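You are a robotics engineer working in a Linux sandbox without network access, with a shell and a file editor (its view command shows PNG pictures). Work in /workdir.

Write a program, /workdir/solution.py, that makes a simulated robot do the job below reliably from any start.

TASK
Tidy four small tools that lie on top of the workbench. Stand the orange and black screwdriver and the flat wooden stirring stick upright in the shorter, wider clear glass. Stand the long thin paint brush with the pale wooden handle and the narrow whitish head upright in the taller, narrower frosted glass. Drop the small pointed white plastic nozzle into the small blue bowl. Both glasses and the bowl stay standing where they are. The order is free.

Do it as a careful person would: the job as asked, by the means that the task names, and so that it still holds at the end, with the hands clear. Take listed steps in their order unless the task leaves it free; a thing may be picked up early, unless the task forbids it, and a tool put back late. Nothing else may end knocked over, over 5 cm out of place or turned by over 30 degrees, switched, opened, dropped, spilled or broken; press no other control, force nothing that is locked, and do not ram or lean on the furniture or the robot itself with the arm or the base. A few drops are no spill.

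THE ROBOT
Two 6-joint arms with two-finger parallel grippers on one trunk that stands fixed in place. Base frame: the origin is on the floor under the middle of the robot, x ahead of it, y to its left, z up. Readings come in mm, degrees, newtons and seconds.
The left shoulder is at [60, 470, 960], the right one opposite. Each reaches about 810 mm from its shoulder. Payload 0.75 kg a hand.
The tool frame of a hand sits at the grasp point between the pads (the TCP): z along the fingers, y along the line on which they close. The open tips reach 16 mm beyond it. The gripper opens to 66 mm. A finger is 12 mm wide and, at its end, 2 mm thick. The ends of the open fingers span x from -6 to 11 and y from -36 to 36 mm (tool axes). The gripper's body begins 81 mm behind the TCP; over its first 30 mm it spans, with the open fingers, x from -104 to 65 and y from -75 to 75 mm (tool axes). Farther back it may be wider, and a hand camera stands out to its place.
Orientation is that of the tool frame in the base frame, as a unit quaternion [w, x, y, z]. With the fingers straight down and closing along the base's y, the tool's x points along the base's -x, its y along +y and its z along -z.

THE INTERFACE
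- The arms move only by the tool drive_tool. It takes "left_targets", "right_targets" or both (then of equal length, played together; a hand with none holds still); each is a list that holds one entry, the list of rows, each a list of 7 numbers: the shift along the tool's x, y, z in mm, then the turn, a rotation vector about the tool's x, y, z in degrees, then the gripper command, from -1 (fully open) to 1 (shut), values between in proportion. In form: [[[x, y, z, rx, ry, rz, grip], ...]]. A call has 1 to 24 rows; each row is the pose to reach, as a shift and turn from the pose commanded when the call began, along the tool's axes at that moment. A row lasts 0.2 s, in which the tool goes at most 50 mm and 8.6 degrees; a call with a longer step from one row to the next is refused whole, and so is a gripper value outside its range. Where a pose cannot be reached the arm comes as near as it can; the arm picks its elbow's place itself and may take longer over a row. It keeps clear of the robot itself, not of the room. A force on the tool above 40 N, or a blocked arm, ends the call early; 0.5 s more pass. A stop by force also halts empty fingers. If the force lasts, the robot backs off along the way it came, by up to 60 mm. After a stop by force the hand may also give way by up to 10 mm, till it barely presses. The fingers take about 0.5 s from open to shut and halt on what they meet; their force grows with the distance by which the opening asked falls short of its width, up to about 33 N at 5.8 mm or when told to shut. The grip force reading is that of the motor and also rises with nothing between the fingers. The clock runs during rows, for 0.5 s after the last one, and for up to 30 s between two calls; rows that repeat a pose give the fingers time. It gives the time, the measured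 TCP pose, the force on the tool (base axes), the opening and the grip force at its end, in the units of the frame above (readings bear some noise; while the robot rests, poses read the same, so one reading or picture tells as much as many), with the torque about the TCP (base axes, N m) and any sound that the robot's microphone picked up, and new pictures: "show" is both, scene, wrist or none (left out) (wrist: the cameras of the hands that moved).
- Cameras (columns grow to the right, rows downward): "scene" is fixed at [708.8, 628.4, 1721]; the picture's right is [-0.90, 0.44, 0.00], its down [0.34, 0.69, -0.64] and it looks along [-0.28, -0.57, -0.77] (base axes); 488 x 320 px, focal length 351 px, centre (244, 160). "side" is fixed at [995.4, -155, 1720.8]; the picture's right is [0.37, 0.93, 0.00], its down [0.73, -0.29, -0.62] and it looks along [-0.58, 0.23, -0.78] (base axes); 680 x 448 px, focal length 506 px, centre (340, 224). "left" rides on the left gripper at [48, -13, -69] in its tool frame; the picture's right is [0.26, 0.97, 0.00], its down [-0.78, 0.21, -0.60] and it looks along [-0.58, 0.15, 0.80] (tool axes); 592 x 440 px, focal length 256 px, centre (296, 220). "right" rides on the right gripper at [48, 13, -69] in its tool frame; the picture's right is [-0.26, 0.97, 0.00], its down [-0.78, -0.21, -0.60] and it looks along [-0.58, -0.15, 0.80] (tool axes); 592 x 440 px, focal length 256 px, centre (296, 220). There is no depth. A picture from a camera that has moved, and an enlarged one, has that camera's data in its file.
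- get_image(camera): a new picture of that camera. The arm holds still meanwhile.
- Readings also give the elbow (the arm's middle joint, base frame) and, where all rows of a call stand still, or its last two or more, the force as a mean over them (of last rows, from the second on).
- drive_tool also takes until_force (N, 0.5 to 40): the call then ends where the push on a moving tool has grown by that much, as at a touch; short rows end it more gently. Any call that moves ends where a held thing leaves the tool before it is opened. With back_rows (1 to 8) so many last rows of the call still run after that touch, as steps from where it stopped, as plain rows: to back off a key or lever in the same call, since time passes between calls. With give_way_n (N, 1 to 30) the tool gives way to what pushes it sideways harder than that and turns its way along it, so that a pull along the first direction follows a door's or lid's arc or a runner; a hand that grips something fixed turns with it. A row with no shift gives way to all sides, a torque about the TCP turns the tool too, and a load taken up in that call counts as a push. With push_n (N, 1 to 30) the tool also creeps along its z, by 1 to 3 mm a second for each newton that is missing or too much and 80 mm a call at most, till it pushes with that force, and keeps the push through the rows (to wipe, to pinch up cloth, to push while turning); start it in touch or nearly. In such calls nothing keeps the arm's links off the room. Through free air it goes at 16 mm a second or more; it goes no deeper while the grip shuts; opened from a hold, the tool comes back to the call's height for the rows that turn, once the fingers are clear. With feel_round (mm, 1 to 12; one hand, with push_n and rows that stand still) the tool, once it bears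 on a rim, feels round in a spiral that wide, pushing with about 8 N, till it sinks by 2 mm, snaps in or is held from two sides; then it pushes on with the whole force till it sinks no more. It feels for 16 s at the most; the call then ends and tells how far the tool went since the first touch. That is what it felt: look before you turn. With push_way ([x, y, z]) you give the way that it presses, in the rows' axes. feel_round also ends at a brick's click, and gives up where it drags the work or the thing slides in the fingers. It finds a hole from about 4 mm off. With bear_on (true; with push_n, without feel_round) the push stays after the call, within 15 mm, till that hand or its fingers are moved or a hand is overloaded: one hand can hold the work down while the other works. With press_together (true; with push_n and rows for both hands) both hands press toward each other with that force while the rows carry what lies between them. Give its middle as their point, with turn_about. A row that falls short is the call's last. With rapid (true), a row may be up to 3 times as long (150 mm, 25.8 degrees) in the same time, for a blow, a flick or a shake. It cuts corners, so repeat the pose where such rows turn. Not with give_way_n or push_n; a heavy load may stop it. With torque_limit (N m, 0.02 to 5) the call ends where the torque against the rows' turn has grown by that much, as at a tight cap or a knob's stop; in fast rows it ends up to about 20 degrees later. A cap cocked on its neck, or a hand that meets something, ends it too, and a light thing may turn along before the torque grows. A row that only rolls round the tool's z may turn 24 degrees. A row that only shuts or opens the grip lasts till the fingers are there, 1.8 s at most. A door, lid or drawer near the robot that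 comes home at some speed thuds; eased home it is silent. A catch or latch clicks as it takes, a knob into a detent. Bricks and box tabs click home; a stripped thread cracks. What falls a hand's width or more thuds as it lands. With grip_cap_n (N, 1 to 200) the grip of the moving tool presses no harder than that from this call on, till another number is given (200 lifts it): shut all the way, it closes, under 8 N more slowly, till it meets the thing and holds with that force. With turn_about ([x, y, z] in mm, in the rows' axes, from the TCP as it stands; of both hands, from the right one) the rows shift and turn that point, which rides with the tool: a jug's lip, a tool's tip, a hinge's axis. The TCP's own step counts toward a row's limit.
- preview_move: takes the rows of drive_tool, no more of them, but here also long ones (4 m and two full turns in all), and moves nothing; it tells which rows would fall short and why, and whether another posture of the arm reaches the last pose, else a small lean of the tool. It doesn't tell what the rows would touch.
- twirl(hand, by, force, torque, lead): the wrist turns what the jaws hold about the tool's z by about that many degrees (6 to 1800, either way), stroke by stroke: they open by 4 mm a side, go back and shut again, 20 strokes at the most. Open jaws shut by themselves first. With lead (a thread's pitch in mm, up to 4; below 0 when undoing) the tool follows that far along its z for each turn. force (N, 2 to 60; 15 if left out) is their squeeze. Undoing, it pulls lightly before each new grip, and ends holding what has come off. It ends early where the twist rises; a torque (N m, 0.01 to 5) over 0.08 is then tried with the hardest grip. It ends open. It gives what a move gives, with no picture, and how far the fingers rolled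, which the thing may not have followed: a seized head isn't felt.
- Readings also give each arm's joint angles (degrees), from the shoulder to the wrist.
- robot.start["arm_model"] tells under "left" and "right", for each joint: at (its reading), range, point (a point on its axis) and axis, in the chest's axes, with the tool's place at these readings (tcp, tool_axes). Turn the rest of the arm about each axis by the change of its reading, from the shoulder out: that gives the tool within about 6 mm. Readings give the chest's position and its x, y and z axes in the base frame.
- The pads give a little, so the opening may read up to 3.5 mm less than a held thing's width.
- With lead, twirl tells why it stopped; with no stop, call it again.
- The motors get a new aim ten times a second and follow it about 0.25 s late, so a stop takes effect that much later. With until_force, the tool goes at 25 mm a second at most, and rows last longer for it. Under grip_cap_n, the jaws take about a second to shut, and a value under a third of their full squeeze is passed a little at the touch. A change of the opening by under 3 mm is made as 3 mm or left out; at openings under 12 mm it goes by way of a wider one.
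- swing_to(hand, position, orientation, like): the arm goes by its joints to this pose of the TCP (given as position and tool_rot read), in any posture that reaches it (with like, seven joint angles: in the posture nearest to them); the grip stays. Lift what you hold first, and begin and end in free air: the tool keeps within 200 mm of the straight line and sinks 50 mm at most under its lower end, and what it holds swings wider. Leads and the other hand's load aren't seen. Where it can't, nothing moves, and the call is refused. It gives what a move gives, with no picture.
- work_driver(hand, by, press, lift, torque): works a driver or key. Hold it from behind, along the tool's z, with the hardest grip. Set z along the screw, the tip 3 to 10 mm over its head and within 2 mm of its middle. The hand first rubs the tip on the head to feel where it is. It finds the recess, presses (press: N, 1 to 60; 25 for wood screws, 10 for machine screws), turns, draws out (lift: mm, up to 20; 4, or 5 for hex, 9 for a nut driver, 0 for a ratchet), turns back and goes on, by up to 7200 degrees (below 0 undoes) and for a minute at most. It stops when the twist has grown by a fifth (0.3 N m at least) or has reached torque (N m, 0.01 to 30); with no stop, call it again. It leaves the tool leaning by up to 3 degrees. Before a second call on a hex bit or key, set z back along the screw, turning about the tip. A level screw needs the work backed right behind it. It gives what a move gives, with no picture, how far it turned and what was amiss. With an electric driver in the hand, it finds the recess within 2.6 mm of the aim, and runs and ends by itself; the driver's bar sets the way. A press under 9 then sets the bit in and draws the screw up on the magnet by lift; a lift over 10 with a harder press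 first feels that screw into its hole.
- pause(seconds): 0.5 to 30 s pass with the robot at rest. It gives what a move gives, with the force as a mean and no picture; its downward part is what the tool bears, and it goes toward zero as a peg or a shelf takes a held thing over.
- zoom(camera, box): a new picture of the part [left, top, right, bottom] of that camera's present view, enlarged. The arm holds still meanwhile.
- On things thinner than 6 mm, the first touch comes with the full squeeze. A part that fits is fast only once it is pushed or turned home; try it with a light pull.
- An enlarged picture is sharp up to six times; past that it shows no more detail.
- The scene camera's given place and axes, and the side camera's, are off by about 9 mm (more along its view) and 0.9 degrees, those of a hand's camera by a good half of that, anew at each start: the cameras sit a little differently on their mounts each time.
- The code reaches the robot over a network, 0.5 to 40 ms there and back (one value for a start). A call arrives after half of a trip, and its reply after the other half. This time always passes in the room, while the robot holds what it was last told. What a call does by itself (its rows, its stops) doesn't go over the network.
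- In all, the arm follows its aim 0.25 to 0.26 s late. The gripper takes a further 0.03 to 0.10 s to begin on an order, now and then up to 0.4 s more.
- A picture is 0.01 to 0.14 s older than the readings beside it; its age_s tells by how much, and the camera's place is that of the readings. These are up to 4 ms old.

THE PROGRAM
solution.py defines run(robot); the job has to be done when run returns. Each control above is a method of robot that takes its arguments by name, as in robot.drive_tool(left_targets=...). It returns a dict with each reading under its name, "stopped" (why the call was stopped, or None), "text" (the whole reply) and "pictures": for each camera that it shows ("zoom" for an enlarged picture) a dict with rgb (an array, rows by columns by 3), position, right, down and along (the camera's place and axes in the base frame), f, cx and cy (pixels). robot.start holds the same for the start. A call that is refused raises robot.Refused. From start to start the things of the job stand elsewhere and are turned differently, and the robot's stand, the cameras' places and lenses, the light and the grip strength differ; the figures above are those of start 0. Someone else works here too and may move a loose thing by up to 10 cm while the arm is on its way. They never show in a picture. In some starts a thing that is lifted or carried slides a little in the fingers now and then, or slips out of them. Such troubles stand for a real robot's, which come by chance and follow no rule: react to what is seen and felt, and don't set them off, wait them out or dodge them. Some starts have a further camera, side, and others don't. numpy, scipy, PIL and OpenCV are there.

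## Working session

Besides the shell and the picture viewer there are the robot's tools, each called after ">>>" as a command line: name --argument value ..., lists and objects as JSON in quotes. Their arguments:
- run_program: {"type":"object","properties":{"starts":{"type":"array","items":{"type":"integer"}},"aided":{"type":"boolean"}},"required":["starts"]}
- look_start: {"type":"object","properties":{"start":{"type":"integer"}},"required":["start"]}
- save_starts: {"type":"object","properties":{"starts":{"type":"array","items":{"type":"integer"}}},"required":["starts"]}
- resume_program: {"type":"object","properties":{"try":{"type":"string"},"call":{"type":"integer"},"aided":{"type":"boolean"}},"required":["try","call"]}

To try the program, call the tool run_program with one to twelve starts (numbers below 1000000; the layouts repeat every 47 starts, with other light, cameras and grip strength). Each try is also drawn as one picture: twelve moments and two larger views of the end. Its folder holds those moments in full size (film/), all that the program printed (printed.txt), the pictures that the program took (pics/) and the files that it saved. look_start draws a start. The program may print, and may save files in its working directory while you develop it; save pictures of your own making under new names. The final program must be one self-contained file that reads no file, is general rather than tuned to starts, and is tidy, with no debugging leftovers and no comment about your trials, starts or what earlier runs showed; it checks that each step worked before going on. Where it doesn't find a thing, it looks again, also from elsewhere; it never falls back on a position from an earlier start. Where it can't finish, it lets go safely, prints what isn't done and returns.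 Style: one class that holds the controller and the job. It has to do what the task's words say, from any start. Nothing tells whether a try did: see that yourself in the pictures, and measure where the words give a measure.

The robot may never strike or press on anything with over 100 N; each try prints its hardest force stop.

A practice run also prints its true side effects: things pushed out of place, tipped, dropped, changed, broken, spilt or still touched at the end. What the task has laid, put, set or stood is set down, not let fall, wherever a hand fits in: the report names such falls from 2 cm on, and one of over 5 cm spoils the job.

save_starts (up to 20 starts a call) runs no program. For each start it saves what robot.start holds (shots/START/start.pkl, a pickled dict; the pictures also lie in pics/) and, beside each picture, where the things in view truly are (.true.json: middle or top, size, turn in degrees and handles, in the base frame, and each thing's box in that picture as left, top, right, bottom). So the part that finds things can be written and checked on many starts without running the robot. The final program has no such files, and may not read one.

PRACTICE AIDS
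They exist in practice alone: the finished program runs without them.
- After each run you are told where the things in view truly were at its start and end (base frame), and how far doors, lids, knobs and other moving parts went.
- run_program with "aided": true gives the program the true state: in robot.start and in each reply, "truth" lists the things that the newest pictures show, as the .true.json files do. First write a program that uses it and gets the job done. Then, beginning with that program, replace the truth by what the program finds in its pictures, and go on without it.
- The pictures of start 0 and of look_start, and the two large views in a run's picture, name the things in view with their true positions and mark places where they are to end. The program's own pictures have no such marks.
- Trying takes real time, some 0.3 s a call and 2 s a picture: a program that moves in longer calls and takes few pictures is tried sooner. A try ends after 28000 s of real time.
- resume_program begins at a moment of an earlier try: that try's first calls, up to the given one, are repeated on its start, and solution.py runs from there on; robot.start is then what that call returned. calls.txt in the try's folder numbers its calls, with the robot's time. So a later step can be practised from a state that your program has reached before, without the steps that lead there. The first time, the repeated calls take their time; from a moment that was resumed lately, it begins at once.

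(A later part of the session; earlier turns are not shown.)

```bash
cd /workdir/dev; cat src/50_control.py
```

```text
# ---------------------------------------------------------------- the controller and the job

PARKED = {"left": (250.0, 470.0, 1200.0), "right": (250.0, -470.0, 1200.0)}
SURVEY = {"left": [(480, 330), (560, 230), (520, 60)], "right": [(480, -200), (580, -100), (520, 60)]}
FOUND = {"screwdriver": 0.45, "brush": 0.5, "stick": 0.5, "nozzle": 0.66, "clear glass": 0.4, "frosted glass": 0.36,
         "bowl": 0.55}  # the least quality of a fit that counts
STOCK = ("bowl", "frosted glass", "clear glass", "brush", "screwdriver", "stick", "nozzle")  # in the order sought
RIVALS = {"clear glass": "frosted glass", "frosted glass": "clear glass"}


class Setback(Exception):
    """A step did not work; the job takes stock and goes on from what it finds."""


class Tidier:
    def __init__(self, robot):
        self.robot, self.state = robot, dict(robot.start)
        self.random = np.random.default_rng(0)
        self.cameras = {name: view_of(name, picture) for name, picture in robot.start["pictures"].items()}
        self.fixed = [name for name in self.cameras if name not in HANDS]
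        self.arms = {}
        for hand in HANDS:
            arm = arm_from_model(self.state["arm_model"][hand], np.array(self.state["chest position"]))
            arm.command, arm.aim = self.tool(hand), self.joints(hand)
            arm.way, arm.trim, arm.opening = np.zeros(6), np.zeros(6), FULL_OPENING
            arm.load = arm.way_out = None
            arm.mount = arm.given_mount = np.linalg.inv(arm.command) @ self.cameras[hand].given
            arm.error = np.eye(4)  # the true tool pose in the frame of the one that is read
            self.arms[hand] = arm
        self.height, self.map = BENCH_HEIGHT, None
        self.things, self.clutter = {}, np.zeros((0, 3))  # where each thing was last seen; points of all else
        self.found, self.handled, self.done = set(), set(), set()

    # ------------------------------------------------------------ moving

    def tool(self, hand):
        """The tool pose as the motors read it."""
        w, x, y, z = self.state[hand + "_tool_rot"]
        return pose(Rotation.from_quat([x, y, z, w]).as_matrix(), self.state[hand + "_position"])

    def joints(self, hand):
        return np.array(self.state[hand + "_joint angles"])[JOINTS]

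    def width(self, hand):
        return self.state[hand + "_gripper_width"]

    def drive(self, hand, poses, **options):
        """Commands these tool poses, one a row."""
        arm, rows = self.arms[hand], []
        for target in poses:
            last = rows[-1] if rows else arm.command
            count = int(np.max(np.array(gap(last, target)) / [48, 8.2])) + 1
            rows.extend(between(last, target, np.arange(1, count + 1) / count))
        grip = 1 - 2 * arm.opening / FULL_OPENING
        for part in np.array_split(np.array(rows), -(-len(rows) // 24)):
            steps = np.linalg.inv(arm.command) @ part
            table = np.column_stack([steps[:, :3, 3], turn_of(steps[:, :3, :3]), np.full(len(part), grip)])
            self.state.update(self.robot.drive_tool(**{hand + "_targets": [table.tolist()]}, **options))
            if self.state["stopped"]:
                arm.command, arm.aim, arm.trim = self.tool(hand), self.joints(hand), np.zeros(6)
                raise Setback(f"the {hand} hand was stopped: {self.state['stopped']}")
            arm.command = part[-1]

    def grip(self, hand, opening, **options):
        arm = self.arms[hand]
        arm.opening = opening
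        self.drive(hand, [arm.command] * 3, **options)

    def follow(self, hand, waypoints, speed):
        """Moves through joint waypoints, leading each joint by its friction."""
        arm, commands = self.arms[hand], []
        for q in eased(np.array([arm.aim, *waypoints]), arm, speed):
            arm.way = np.where(np.abs(q - arm.aim) > 0.08, np.sign(q - arm.aim), arm.way)
            arm.aim = q
            commands.append(q + arm.trim + friction_lead(arm, q, arm.way))
        self.drive(hand, forward(arm, np.array(commands))[0])
        if np.abs(self.joints(hand) - arm.aim).max() > 15:
            arm.aim = self.joints(hand)
            raise Setback(f"the {hand} arm did not follow its way")

    def settle(self, hand, tolerance=2.0, rounds=4):
        """Trims the command until the readings show the pose aimed at."""
        arm = self.arms[hand]
        for _ in range(rounds):
            distance, angle = gap(self.tool(hand), forward(arm, arm.aim)[0])
            if distance < tolerance and angle < tolerance / 2:
                return
            miss = np.clip(arm.aim - self.joints(hand), -2, 2)
            miss[np.abs(miss) < 0.12] = 0
            arm.trim = np.clip(arm.trim + np.where(miss * arm.way < 0, 0.5, 0.9) * miss, -3, 3)
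            arm.way = np.where(miss != 0, np.sign(miss), arm.way)
            self.drive(hand, [forward(arm, arm.aim + arm.trim + friction_lead(arm, arm.aim, arm.way))[0]])

    def glide(self, hand, tool, speed=15):
        """Moves straight to a tool pose, as it would read."""
        arm = self.arms[hand]
        waypoints = inverse(arm, between(forward(arm, arm.aim)[0], tool, np.linspace(0, 1, 7)))
        if joint_room(arm, waypoints).min() < -5 or np.abs(np.diff(waypoints, axis=0)).max() > 40:
            raise Setback(f"the {hand} hand cannot go straight on")
        self.follow(hand, waypoints[1:], speed)

    def travel(self, hand, tool):
        """Moves around all obstacles to a tool pose, as it would read."""
        arm = self.arms[hand]
        goal, room = inverse(arm, tool), self.room(hand)
        if joint_room(arm, goal) < -5:
            raise Setback(f"the {hand} hand cannot reach its goal")
        for _ in range(3 * (np.abs(goal - arm.aim).max() > 0.5)):
            waypoints, free = route(room, arm, goal, self.width(hand), arm.load, self.random)
            if free > 4:
                return self.follow(hand, waypoints, 30 if arm.load else 42)
        if np.abs(goal - arm.aim).max() > 0.5:
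            raise Setback(f"the {hand} hand finds no free way")

    def park(self):
        for hand in sorted(HANDS, key=lambda hand: -self.tool(hand)[0, 3]):
            self.travel(hand, pose(axes(-UP, -heading(0.0)), PARKED[hand]))
            if self.arms[hand].opening < FULL_OPENING:
                self.grip(hand, FULL_OPENING)

    def room(self, hand, without=(), other_at=None):
        """What a hand has to keep clear of."""
        other = self.arms[other_hand(hand)]
        held = [arm.load.name for arm in self.arms.values() if arm.load]
        points = [self.skin_of(name) for name in self.things if name not in [*without, *held]]
        q = other.aim[None] if other_at is None else np.vstack([other.aim, other_at])
        return Record(things=cKDTree(np.concatenate([self.clutter, *points])), height=self.height,
                      arm=cKDTree(arm_balls(other, q, FULL_OPENING, other.load)[0].reshape(-1, 3)))

    def skin_of(self, name):
        return placed(self.things[name], skin(SHAPES[name]))

    # ------------------------------------------------------------ looking

    def enlarged(self, whole, points, pixel_size=1.0):
        """A view of these points at about pixel_size mm a pixel, stitched from enlarged pictures."""
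        pixels, depth = project(whole, points)
        size = np.array(whole.rgb.shape[1::-1])
        low, high = np.maximum(pixels.min(0) - 8, 0), np.minimum(pixels.max(0) + 8, size)
        if depth.min() < 20 or np.any(high - low < 4):
            return []
        times = int(np.clip(round(depth.mean() / whole.f / pixel_size), 1, 6))
        tile = size / times
        count = np.ceil((high - low) / tile - 0.08).clip(1, times).astype(int)
        span = count * np.floor(tile)
        first = np.round(np.clip((low + high - span) / 2, 0, size - span))
        tiles = []
        for index in np.ndindex(*count):
            corner = np.minimum(first + index * np.floor(tile), np.floor(size - tile))
            reply = self.robot.zoom(camera=whole.name, box=[*corner.tolist(), *(corner + tile).tolist()])
            tiles.append(view_of(whole.name, reply["pictures"]["zoom"], whole.frame))
        return [stitch(tiles)]

    def fixed_views(self, points, pixel_size=1.0):
        return [view for name in self.fixed for view in self.enlarged(self.cameras[name], points, pixel_size)]

    def hand_view(self, hand):
        """A new picture from a hand's camera, posed by what is known of that arm's error."""
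        arm = self.arms[hand]
        view = view_of(hand, self.robot.get_image(camera=hand)["pictures"][hand])
        view.tool = view.given @ np.linalg.inv(arm.given_mount)
        view.frame = view.tool @ arm.error @ arm.mount
        return view

    def learn_error(self, view):
        arm = self.arms[view.name]
        arm.error = np.linalg.inv(view.tool) @ view.frame @ np.linalg.inv(arm.mount)

    def aligned_views(self, hand):
        """A hand's new view, if the bench's grain tells where it was taken from."""
        view = self.hand_view(hand)
        if align(view, self.map, self.height) < 14:
            return []
        self.learn_error(view)
        return [view]

    def watch(self, hand, points, other_at=None, least_distance=280):
        """Takes a hand to where its camera sees these points, out of the other arm's and the cameras' way."""
        arm, middle, count = self.arms[hand], points.mean(0), 1500
        outward = np.degrees(np.arctan2(*(middle - arm.shoulder)[1::-1]))
        way, slant = outward + self.random.normal(0, 30, count), np.radians(self.random.uniform(25, 62, (count, 1)))
        along, distance = heading(way) * np.sin(slant) - UP * np.cos(slant), self.random.uniform(least_distance, 580, count)
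        right = heading(way + 90 + self.random.normal(0, 15, count))
        eyes = middle - distance[:, None] * along
        tools = pose(axes(along, right), eyes) @ np.linalg.inv(arm.error @ arm.mount)
        cost = awkwardness(self.room(hand, other_at=other_at), arm, tools, FULL_OPENING, wanted=35)
        cost += ((distance - 340) / 250) ** 2 + (np.maximum(self.height + 200 - tools[:, 2, 3], 0) / 40) ** 2
        tools, eyes, cost = (a[np.argsort(cost)[:150]] for a in (tools, eyes, cost))
        if not np.isfinite(cost[0]):
            raise Setback(f"the {hand} hand finds no place to look from")
        other = self.arms[other_hand(hand)]
        own = arm_balls(arm, np.nan_to_num(inverse(arm, tools)), FULL_OPENING)
        cost += 3 * hidden_share(eyes, points, own[0][:, :12], own[1][:12])
        cost += 4 * hidden_share(eyes, points, *arm_balls(other, other.aim if other_at is None else other_at[0], 30))
        for name in self.fixed:
            eye = self.cameras[name].frame[:3, 3]
            cost += 2 * hidden_share(eye, points, *own)
            cost += 0.5 * (unit((eyes - middle) * [1, 1, 0]) @ unit((eye - middle) * [1, 1, 0])) ** 2
        self.travel(hand, tools[np.argmin(cost)])

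    def look_down(self, hand, spot):
        """Points a hand's camera at a spot of the bench from high above."""
        arm, target = self.arms[hand], np.array([*spot, self.height])
        outward = unit((target - arm.shoulder) * [1, 1, 0])
        rotation = axes(0.15 * outward - UP, -outward)
        self.travel(hand, pose(rotation, target - 320 * rotation @ unit([-0.65, 0, 0.75])))

    def area_points(self):
        return np.array([(x, y, self.height + z) for x in (220, 800) for y in (-320, 520) for z in (0, 100)])

    def survey(self):
        """Looks the bench over with all cameras, and brings their views into one frame."""
        self.park()
        fixed = sorted(self.fixed_views(self.area_points()), key=lambda view: -view.f)
        taken = []
        for hand in HANDS:
            for spot in SURVEY[hand]:
                self.look_down(hand, spot)
                taken.append(self.hand_view(hand))
            self.park()
            arm = self.arms[hand]
            mount = measured_mount([view for view in taken if view.name == hand], arm.given_mount)
            arm.mount = arm.mount if mount is None else mount
        views = fixed[:1]
        for view in 2 * (fixed[1:] + taken):
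            if not any(view is known for known in views):
                if align(view, merge([top_view(known, self.height) for known in views]), self.height):
                    views.append(view)
        for view in taken:
            view.given = view.tool @ self.arms[view.name].mount
        for _ in range(2):
            self.height = adjust(views, self.height)
        self.map = merge([top_view(view, self.height) for view in views])
        for view in views:
            if view.name in HANDS:
                self.learn_error(view)
            else:
                self.cameras[view.name].frame = view.frame
        self.fixed = [view.name for view in views if view.name not in HANDS]
        return views

    def is_other_thing(self, name, fit, views):
        """Whether a fit lies on a thing already found, or is better explained by the other glass."""
        if name in RIVALS and refine(views, SHAPES[RIVALS[name]], fit.frame, STANDING).score > fit.score:
            return True
        middle = fit.frame[:3, 3] + fit.frame[:3, 2] * SHAPES[name].length / 2
        return any(norm(self.skin_of(other) - middle).min() < 10 for other in self.found & set(HOMES))

    def find(self, name, views):
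        """Looks for a thing in these views, a handled tool also in its glass or bowl, and notes where it is."""
        self.found.discard(name)
        self.done.discard(name)
        if name in self.handled and HOMES[name] in self.found:
            home = self.things[HOMES[name]]
            fit = search_inside(views, name, home)
            if fit.quality > 0.75 * FOUND[name] and is_inside(name, fit.frame, home):
                self.things[name] = fit.frame
                self.found.add(name)
                self.done.add(name)
                return True
        near = [np.round(self.things[name][:2, 3:] + [-170, 170])] if name in self.things else []
        for area in near + [WORK_AREA]:
            for fit in search(views, name, self.height, area):
                if fit.quality > FOUND[name] and not self.is_other_thing(name, fit, views):
                    self.things[name] = fit.frame
                    self.found.add(name)
                    return True
        return False

    def take_stock(self, views=None):
        """Finds every thing anew; for what is missed, the hands look again from elsewhere."""
        if views is None:
            self.park()
            views = self.fixed_views(self.area_points())
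            for hand in HANDS:
                self.watch(hand, ring(np.array([*SURVEY[hand][1], self.height + 40]), 100), least_distance=380)
                views += self.aligned_views(hand)
        self.found = set()
        missing = [name for name in STOCK if not self.find(name, views)]
        likely = [HOMES[name] if name in self.handled else name for name in missing] + missing
        spots = [self.things[name][:2, 3] for name in likely if name in self.things] + SURVEY["left"] + SURVEY["right"]
        for spot in spots[:8]:
            if not missing:
                break
            print("looking again for", ", ".join(missing))
            for hand in HANDS:
                with suppress(Setback):
                    self.watch(hand, ring(np.array([*spot, self.height + 30]), 40))
                    views = views + self.aligned_views(hand)
            missing = [name for name in missing if not self.find(name, views)]
        self.park()

    def has_moved(self, name, views):
        """Fits a thing near where it was; True if that place shows and the thing is no longer just there."""
        shape, frame = SHAPES[name], self.things[name]
        spread = STANDING if name in FLOORS else (1.5, 0.2, 0, 0.3, 3, 10) if shape.flat else (3, 1.5, 0, 1.5, 3, 5)
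        fit = refine(views, shape, frame, spread)
        if fit.quality < 0.8 * FOUND[name]:
            return fit.seen > 0.7
        self.things[name] = fit.frame
        return max(gap(frame, fit.frame)) > 10

    def refit_load(self, hand, views):
        """Measures how a thing lies in the hand; True if it has slid there."""
        load, tool = self.arms[hand].load, self.tool(hand)
        shape, frame = SHAPES[load.name], tool @ load.frame
        pivot = np.linalg.inv(load.frame)[2, 3]
        fit = refine(views, shape, frame, (3, 4, 2 * shape.flat, 4, 4, 6), pivot)
        if fit.quality < FOUND[load.name]:
            wide = [refine(views, shape, frame, (3, swing, 2 * shape.flat, 5, 4, 20), pivot, 4000) for swing in (8, 35)]
            fit = max([fit, *wide], key=lambda fit: fit.score)
        if fit.quality < 0.7 * FOUND[load.name]:
            if fit.seen > 0.7:
                raise Setback(f"the {load.name} is not seen in the {hand} hand")
            return False
        load.frame = np.linalg.inv(tool) @ fit.frame
        distance, angle = gap(frame, fit.frame)
        return distance > 30 or angle > 10

    # ------------------------------------------------------------ planning

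    def placing(self, hand, load, rooms, count):
        """The best rest in its home for what a hand holds, and its cost."""
        arm, name = self.arms[hand], load.name
        home, opening = self.things[HOMES[name]], GRIPS[name][3]
        frames, cost = rests(name, self.random, count)
        tools = home @ frames @ np.linalg.inv(load.frame)
        above = shifted(tools, entry_rise(name))
        cost += awkwardness(rooms[0], arm, tools, opening)
        for room, poses, carried in ((rooms[1], above, load), (rooms[1], (tools + above) / 2, load),
                                     (rooms[1], tools, load), (rooms[0], leaving(name, tools), None)):
            left = np.isfinite(cost)
            cost[left] += 0.5 * awkwardness(room, arm, poses[left], opening, carried, wanted=12)
        left = np.argsort(cost)[:40]
        frames, cost, q = frames[left], cost[left], np.nan_to_num(inverse(arm, above[left]))
        lower_end = home[:3, 3] + np.outer([0.5, 1, 1.4], UP * SHAPES[HOMES[name]].length)
        for camera in self.fixed:
            cost += 0.7 * hidden_share(self.cameras[camera].frame[:3, 3], lower_end, *arm_balls(arm, q, opening))
        tops = placed(home @ frames, UP[None] * SHAPES[name].length)[:, 0, :2]
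        for other in set(self.things) - self.done - {name, HOMES[name], "bowl", "nozzle"}:
            cost += (50 / (cKDTree(self.skin_of(other)[:, :2]).query(tops)[0] + 30)) ** 2
        return cost.min(), frames[np.argmin(cost)]

    def rooms(self, hand, name):
        """What a hand must keep clear of, and what the thing in it must."""
        return self.room(hand, [name]), self.room(hand, [name, HOMES[name]])

    def plan(self, name):
        """The hand and grip with which a tool is best picked up and put away, or None."""
        shape, opening, best = SHAPES[name], GRIPS[name][3], Record(cost=np.inf)
        reversed_ends = pose(np.diag([1.0, -1, -1]), UP * shape.length)
        for hand, frame in product(HANDS, [self.things[name]] + shape.flat * [self.things[name] @ reversed_ends]):
            arm, rooms = self.arms[hand], self.rooms(hand, name)
            choices, costs = grips(name, frame, self.height)
            tools = frame @ choices @ np.linalg.inv(arm.error)
            for distance, width in ((0, opening), (35, FULL_OPENING), (HOVER, FULL_OPENING)):
                costs += awkwardness(rooms[0], arm, backed(tools, distance), width) * (1 if distance == 0 else 0.4)
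            for i in np.argsort(costs)[:25]:
                if costs[i] >= best.cost:
                    break
                load = Record(name=name, frame=np.linalg.inv(tools[i]) @ frame)
                lifting = awkwardness(rooms[0], arm, backed(tools[i], [45, HOVER]), opening, load).mean()
                cost = costs[i] + 0.3 * lifting + self.placing(hand, load, rooms, 600)[0]
                if cost < best.cost:
                    best = Record(cost=cost, name=name, hand=hand, frame=frame, grip=choices[i])
        return best if np.isfinite(best.cost) else None

    def is_pinned(self, name):
        """Whether another tool lies across this one."""
        own = self.skin_of(name)
        for other in self.found & set(HOMES) - self.done - {name}:
            points = self.skin_of(other)
            distance, index = cKDTree(own[:, :2]).query(points[:, :2])
            if np.any(distance < 5) and np.mean(points[distance < 5, 2] - own[index[distance < 5], 2]) > 0:
                return True
        return False

    def next_plan(self):
        """A plan for the first tool, in the order of HOMES, that lies free and can be put away with ease."""
        plans = []
        for name in HOMES:
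            if name not in self.done and {name, HOMES[name]} <= self.found:
                plan = self.plan(name)
                if plan:
                    plan.cost += 20 * self.is_pinned(name)
                    if plan.cost < 12:
                        return plan
                    plans.append(plan)
        return min(plans, key=lambda plan: plan.cost, default=None)

    # ------------------------------------------------------------ the job

    def holds(self, hand):
        load = self.arms[hand].load
        return load is not None and self.width(hand) > 0.5 * load.width

    def pick(self, plan):
        """Steers a hand onto a tool by its camera, pinches the tool and lifts it."""
        name, hand, arm = plan.name, plan.hand, self.arms[plan.hand]
        self.things[name] = plan.frame

        def goal(distance):
            return backed(self.things[name] @ plan.grip, distance) @ np.linalg.inv(arm.error)

        self.travel(hand, goal(HOVER))
        arm.way_out = goal(HOVER)
        spot = goal(0)[:3, 3]
        near = [other for other in self.found - self.done if norm(self.skin_of(other) - spot).min() < 200]
        for distance, watched in ((HOVER, near), (35, [name])):
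            self.glide(hand, goal(distance))
            for _ in range(3):
                self.settle(hand)
                views = self.aligned_views(hand)
                views += self.fixed_views(np.concatenate([self.skin_of(other) for other in watched]), 1.2)
                for other in watched:
                    if self.has_moved(other, views):
                        raise Setback(f"the {other} has been moved")
                if distance == HOVER or max(np.array(gap(self.tool(hand), goal(distance))) / [4, 1.5]) < 1:
                    break
                self.glide(hand, goal(distance))
        self.grip(hand, GRIPS[name][3])
        self.glide(hand, goal(-PRESS.get(name, 0)), 10)
        self.settle(hand, rounds=2)
        if gap(self.tool(hand), goal(0))[0] > 9:
            raise Setback(f"the {hand} hand does not get down to the {name}")
        self.grip(hand, 0, grip_cap_n=SQUEEZE.get(name, 200))
        shape = SHAPES[name]
        width = 2 * np.interp(plan.grip[2, 3], shape.heights, shape.radii)
        if not width - 8 < self.width(hand) < width + 8:
            raise Setback(f"the {hand} hand missed the {name}")
        self.handled.add(name)
        arm.load = Record(name=name, frame=arm.error @ np.linalg.inv(plan.grip), width=self.width(hand))
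        self.glide(hand, goal(HOVER))
        arm.way_out = None
        self.refit_load(hand, self.fixed_views(self.load_points(hand)))

    def load_points(self, hand):
        load = self.arms[hand].load
        return placed(self.tool(hand) @ load.frame, skin(SHAPES[load.name]))

    def observe(self, hand, with_load):
        """Measures the home of what a hand holds, and that thing; True if one of them has changed its place."""
        name = self.arms[hand].load.name
        if not self.holds(hand):
            raise Setback(f"the {name} has slipped out of the {hand} hand")
        points = np.concatenate([self.skin_of(HOMES[name])] + with_load * [self.load_points(hand)])
        watching = self.aligned_views(other_hand(hand))
        views = self.fixed_views(points) + [view for whole in watching for view in self.enlarged(whole, points, 0.8)]
        if self.has_moved(HOMES[name], views):
            print(f"the {HOMES[name]} has been moved")
            views = watching + self.fixed_views(self.area_points())
            if not self.find(HOMES[name], views):
                raise Setback(f"the {HOMES[name]} is not to be seen")
            for other in self.done & {tool for tool in HOMES if HOMES[tool] == HOMES[name]}:
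                self.find(other, views)
            return True
        return with_load and self.refit_load(hand, views)

    def lower(self, hand, rest):
        """Lowers a held thing to its rest, steering by the cameras; False if the plan no longer fits."""
        arm, name = self.arms[hand], self.arms[hand].load.name

        def goal(share):
            return shifted(self.things[HOMES[name]] @ rest, share * entry_rise(name)) @ np.linalg.inv(arm.load.frame)

        for share, tolerance in ((1, 4.0), (0.55, 4.0), (0.12, 3.0)):
            for _ in range(4):
                self.glide(hand, goal(share))
                self.settle(hand)
                arm.way_out = shifted(forward(arm, arm.aim)[0], (1 - share) * entry_rise(name))
                if self.observe(hand, True):
                    return False
                miss = (self.tool(hand) @ arm.load.frame - goal(share) @ arm.load.frame)[:2, 3]
                if norm(miss) < tolerance:
                    break
        self.glide(hand, goal(0), 8)
        self.settle(hand, rounds=2)
        return True

    def put(self, hand):
        """Carries a held tool over its glass or bowl, sets it in and lets go."""
        arm, name = self.arms[hand], self.arms[hand].load.name
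        for _ in range(5):
            cost, rest = self.placing(hand, arm.load, self.rooms(hand, name), 3000)
            if not np.isfinite(cost):
                break
            home = self.things[HOMES[name]]
            tool = home @ rest @ np.linalg.inv(arm.load.frame)
            above = shifted(tool, entry_rise(name))
            postures = inverse(arm, np.array([above, tool, leaving(name, tool)]))
            sights = home[:3, 3] + np.outer([0.2, 0.7, 1.2, 1.7], UP * SHAPES[HOMES[name]].length)
            with suppress(Setback):
                self.watch(other_hand(hand), sights, postures)
            if self.observe(hand, False):
                continue
            self.travel(hand, above)
            if self.lower(hand, rest):
                self.things[name] = self.tool(hand) @ arm.load.frame
                return self.let_go(hand, leaving(name, forward(arm, arm.aim)[0]))
            self.back_out(hand)
        raise Setback(f"the {hand} hand finds no way to put the {name} away")

    def let_go(self, hand, way_out):
        arm = self.arms[hand]
        name, arm.load, arm.way_out = arm.load.name, None, way_out
        self.grip(hand, GRIPS[name][3], grip_cap_n=200)
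        self.back_out(hand)

    def back_out(self, hand):
        arm = self.arms[hand]
        way_out, arm.way_out = arm.way_out, None
        if way_out is not None:
            self.glide(hand, way_out)

    def lay_back(self, hand):
        """Lays a held tool down where it was picked up."""
        arm = self.arms[hand]
        tool = shifted(self.things[arm.load.name], 3 * UP) @ np.linalg.inv(arm.load.frame)
        self.travel(hand, backed(tool, HOVER))
        self.glide(hand, tool, 10)
        self.let_go(hand, backed(tool, HOVER))

    def recover(self):
        """After a setback: leaves both hands empty and in free air."""
        for hand, arm in self.arms.items():
            for _ in range(3):
                try:
                    if self.holds(hand):
                        self.back_out(hand)
                        self.lay_back(hand)
                    elif arm.load:
                        self.let_go(hand, backed(self.tool(hand), 60))
                    else:
                        self.grip(hand, max(arm.opening, 44), grip_cap_n=200)
                        self.back_out(hand)
                    break
                except Setback as setback:
                    print(setback)

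    def run(self):
        views = self.survey()
        self.take_stock(views)
        self.clutter = clutter(views, self.height, np.concatenate([self.skin_of(name) for name in self.things]))
        for _ in range(12):
            try:
                plan = self.next_plan()
                if plan is None:
                    break
                self.pick(plan)
                self.put(plan.hand)
            except Setback as setback:
                print(setback)
                self.recover()
            self.take_stock()
        for name in HOMES:
            print(f"the {name} is in the {HOMES[name]}" if name in self.done else f"not done: the {name}")


def run(robot):
    Tidier(robot).run()
```

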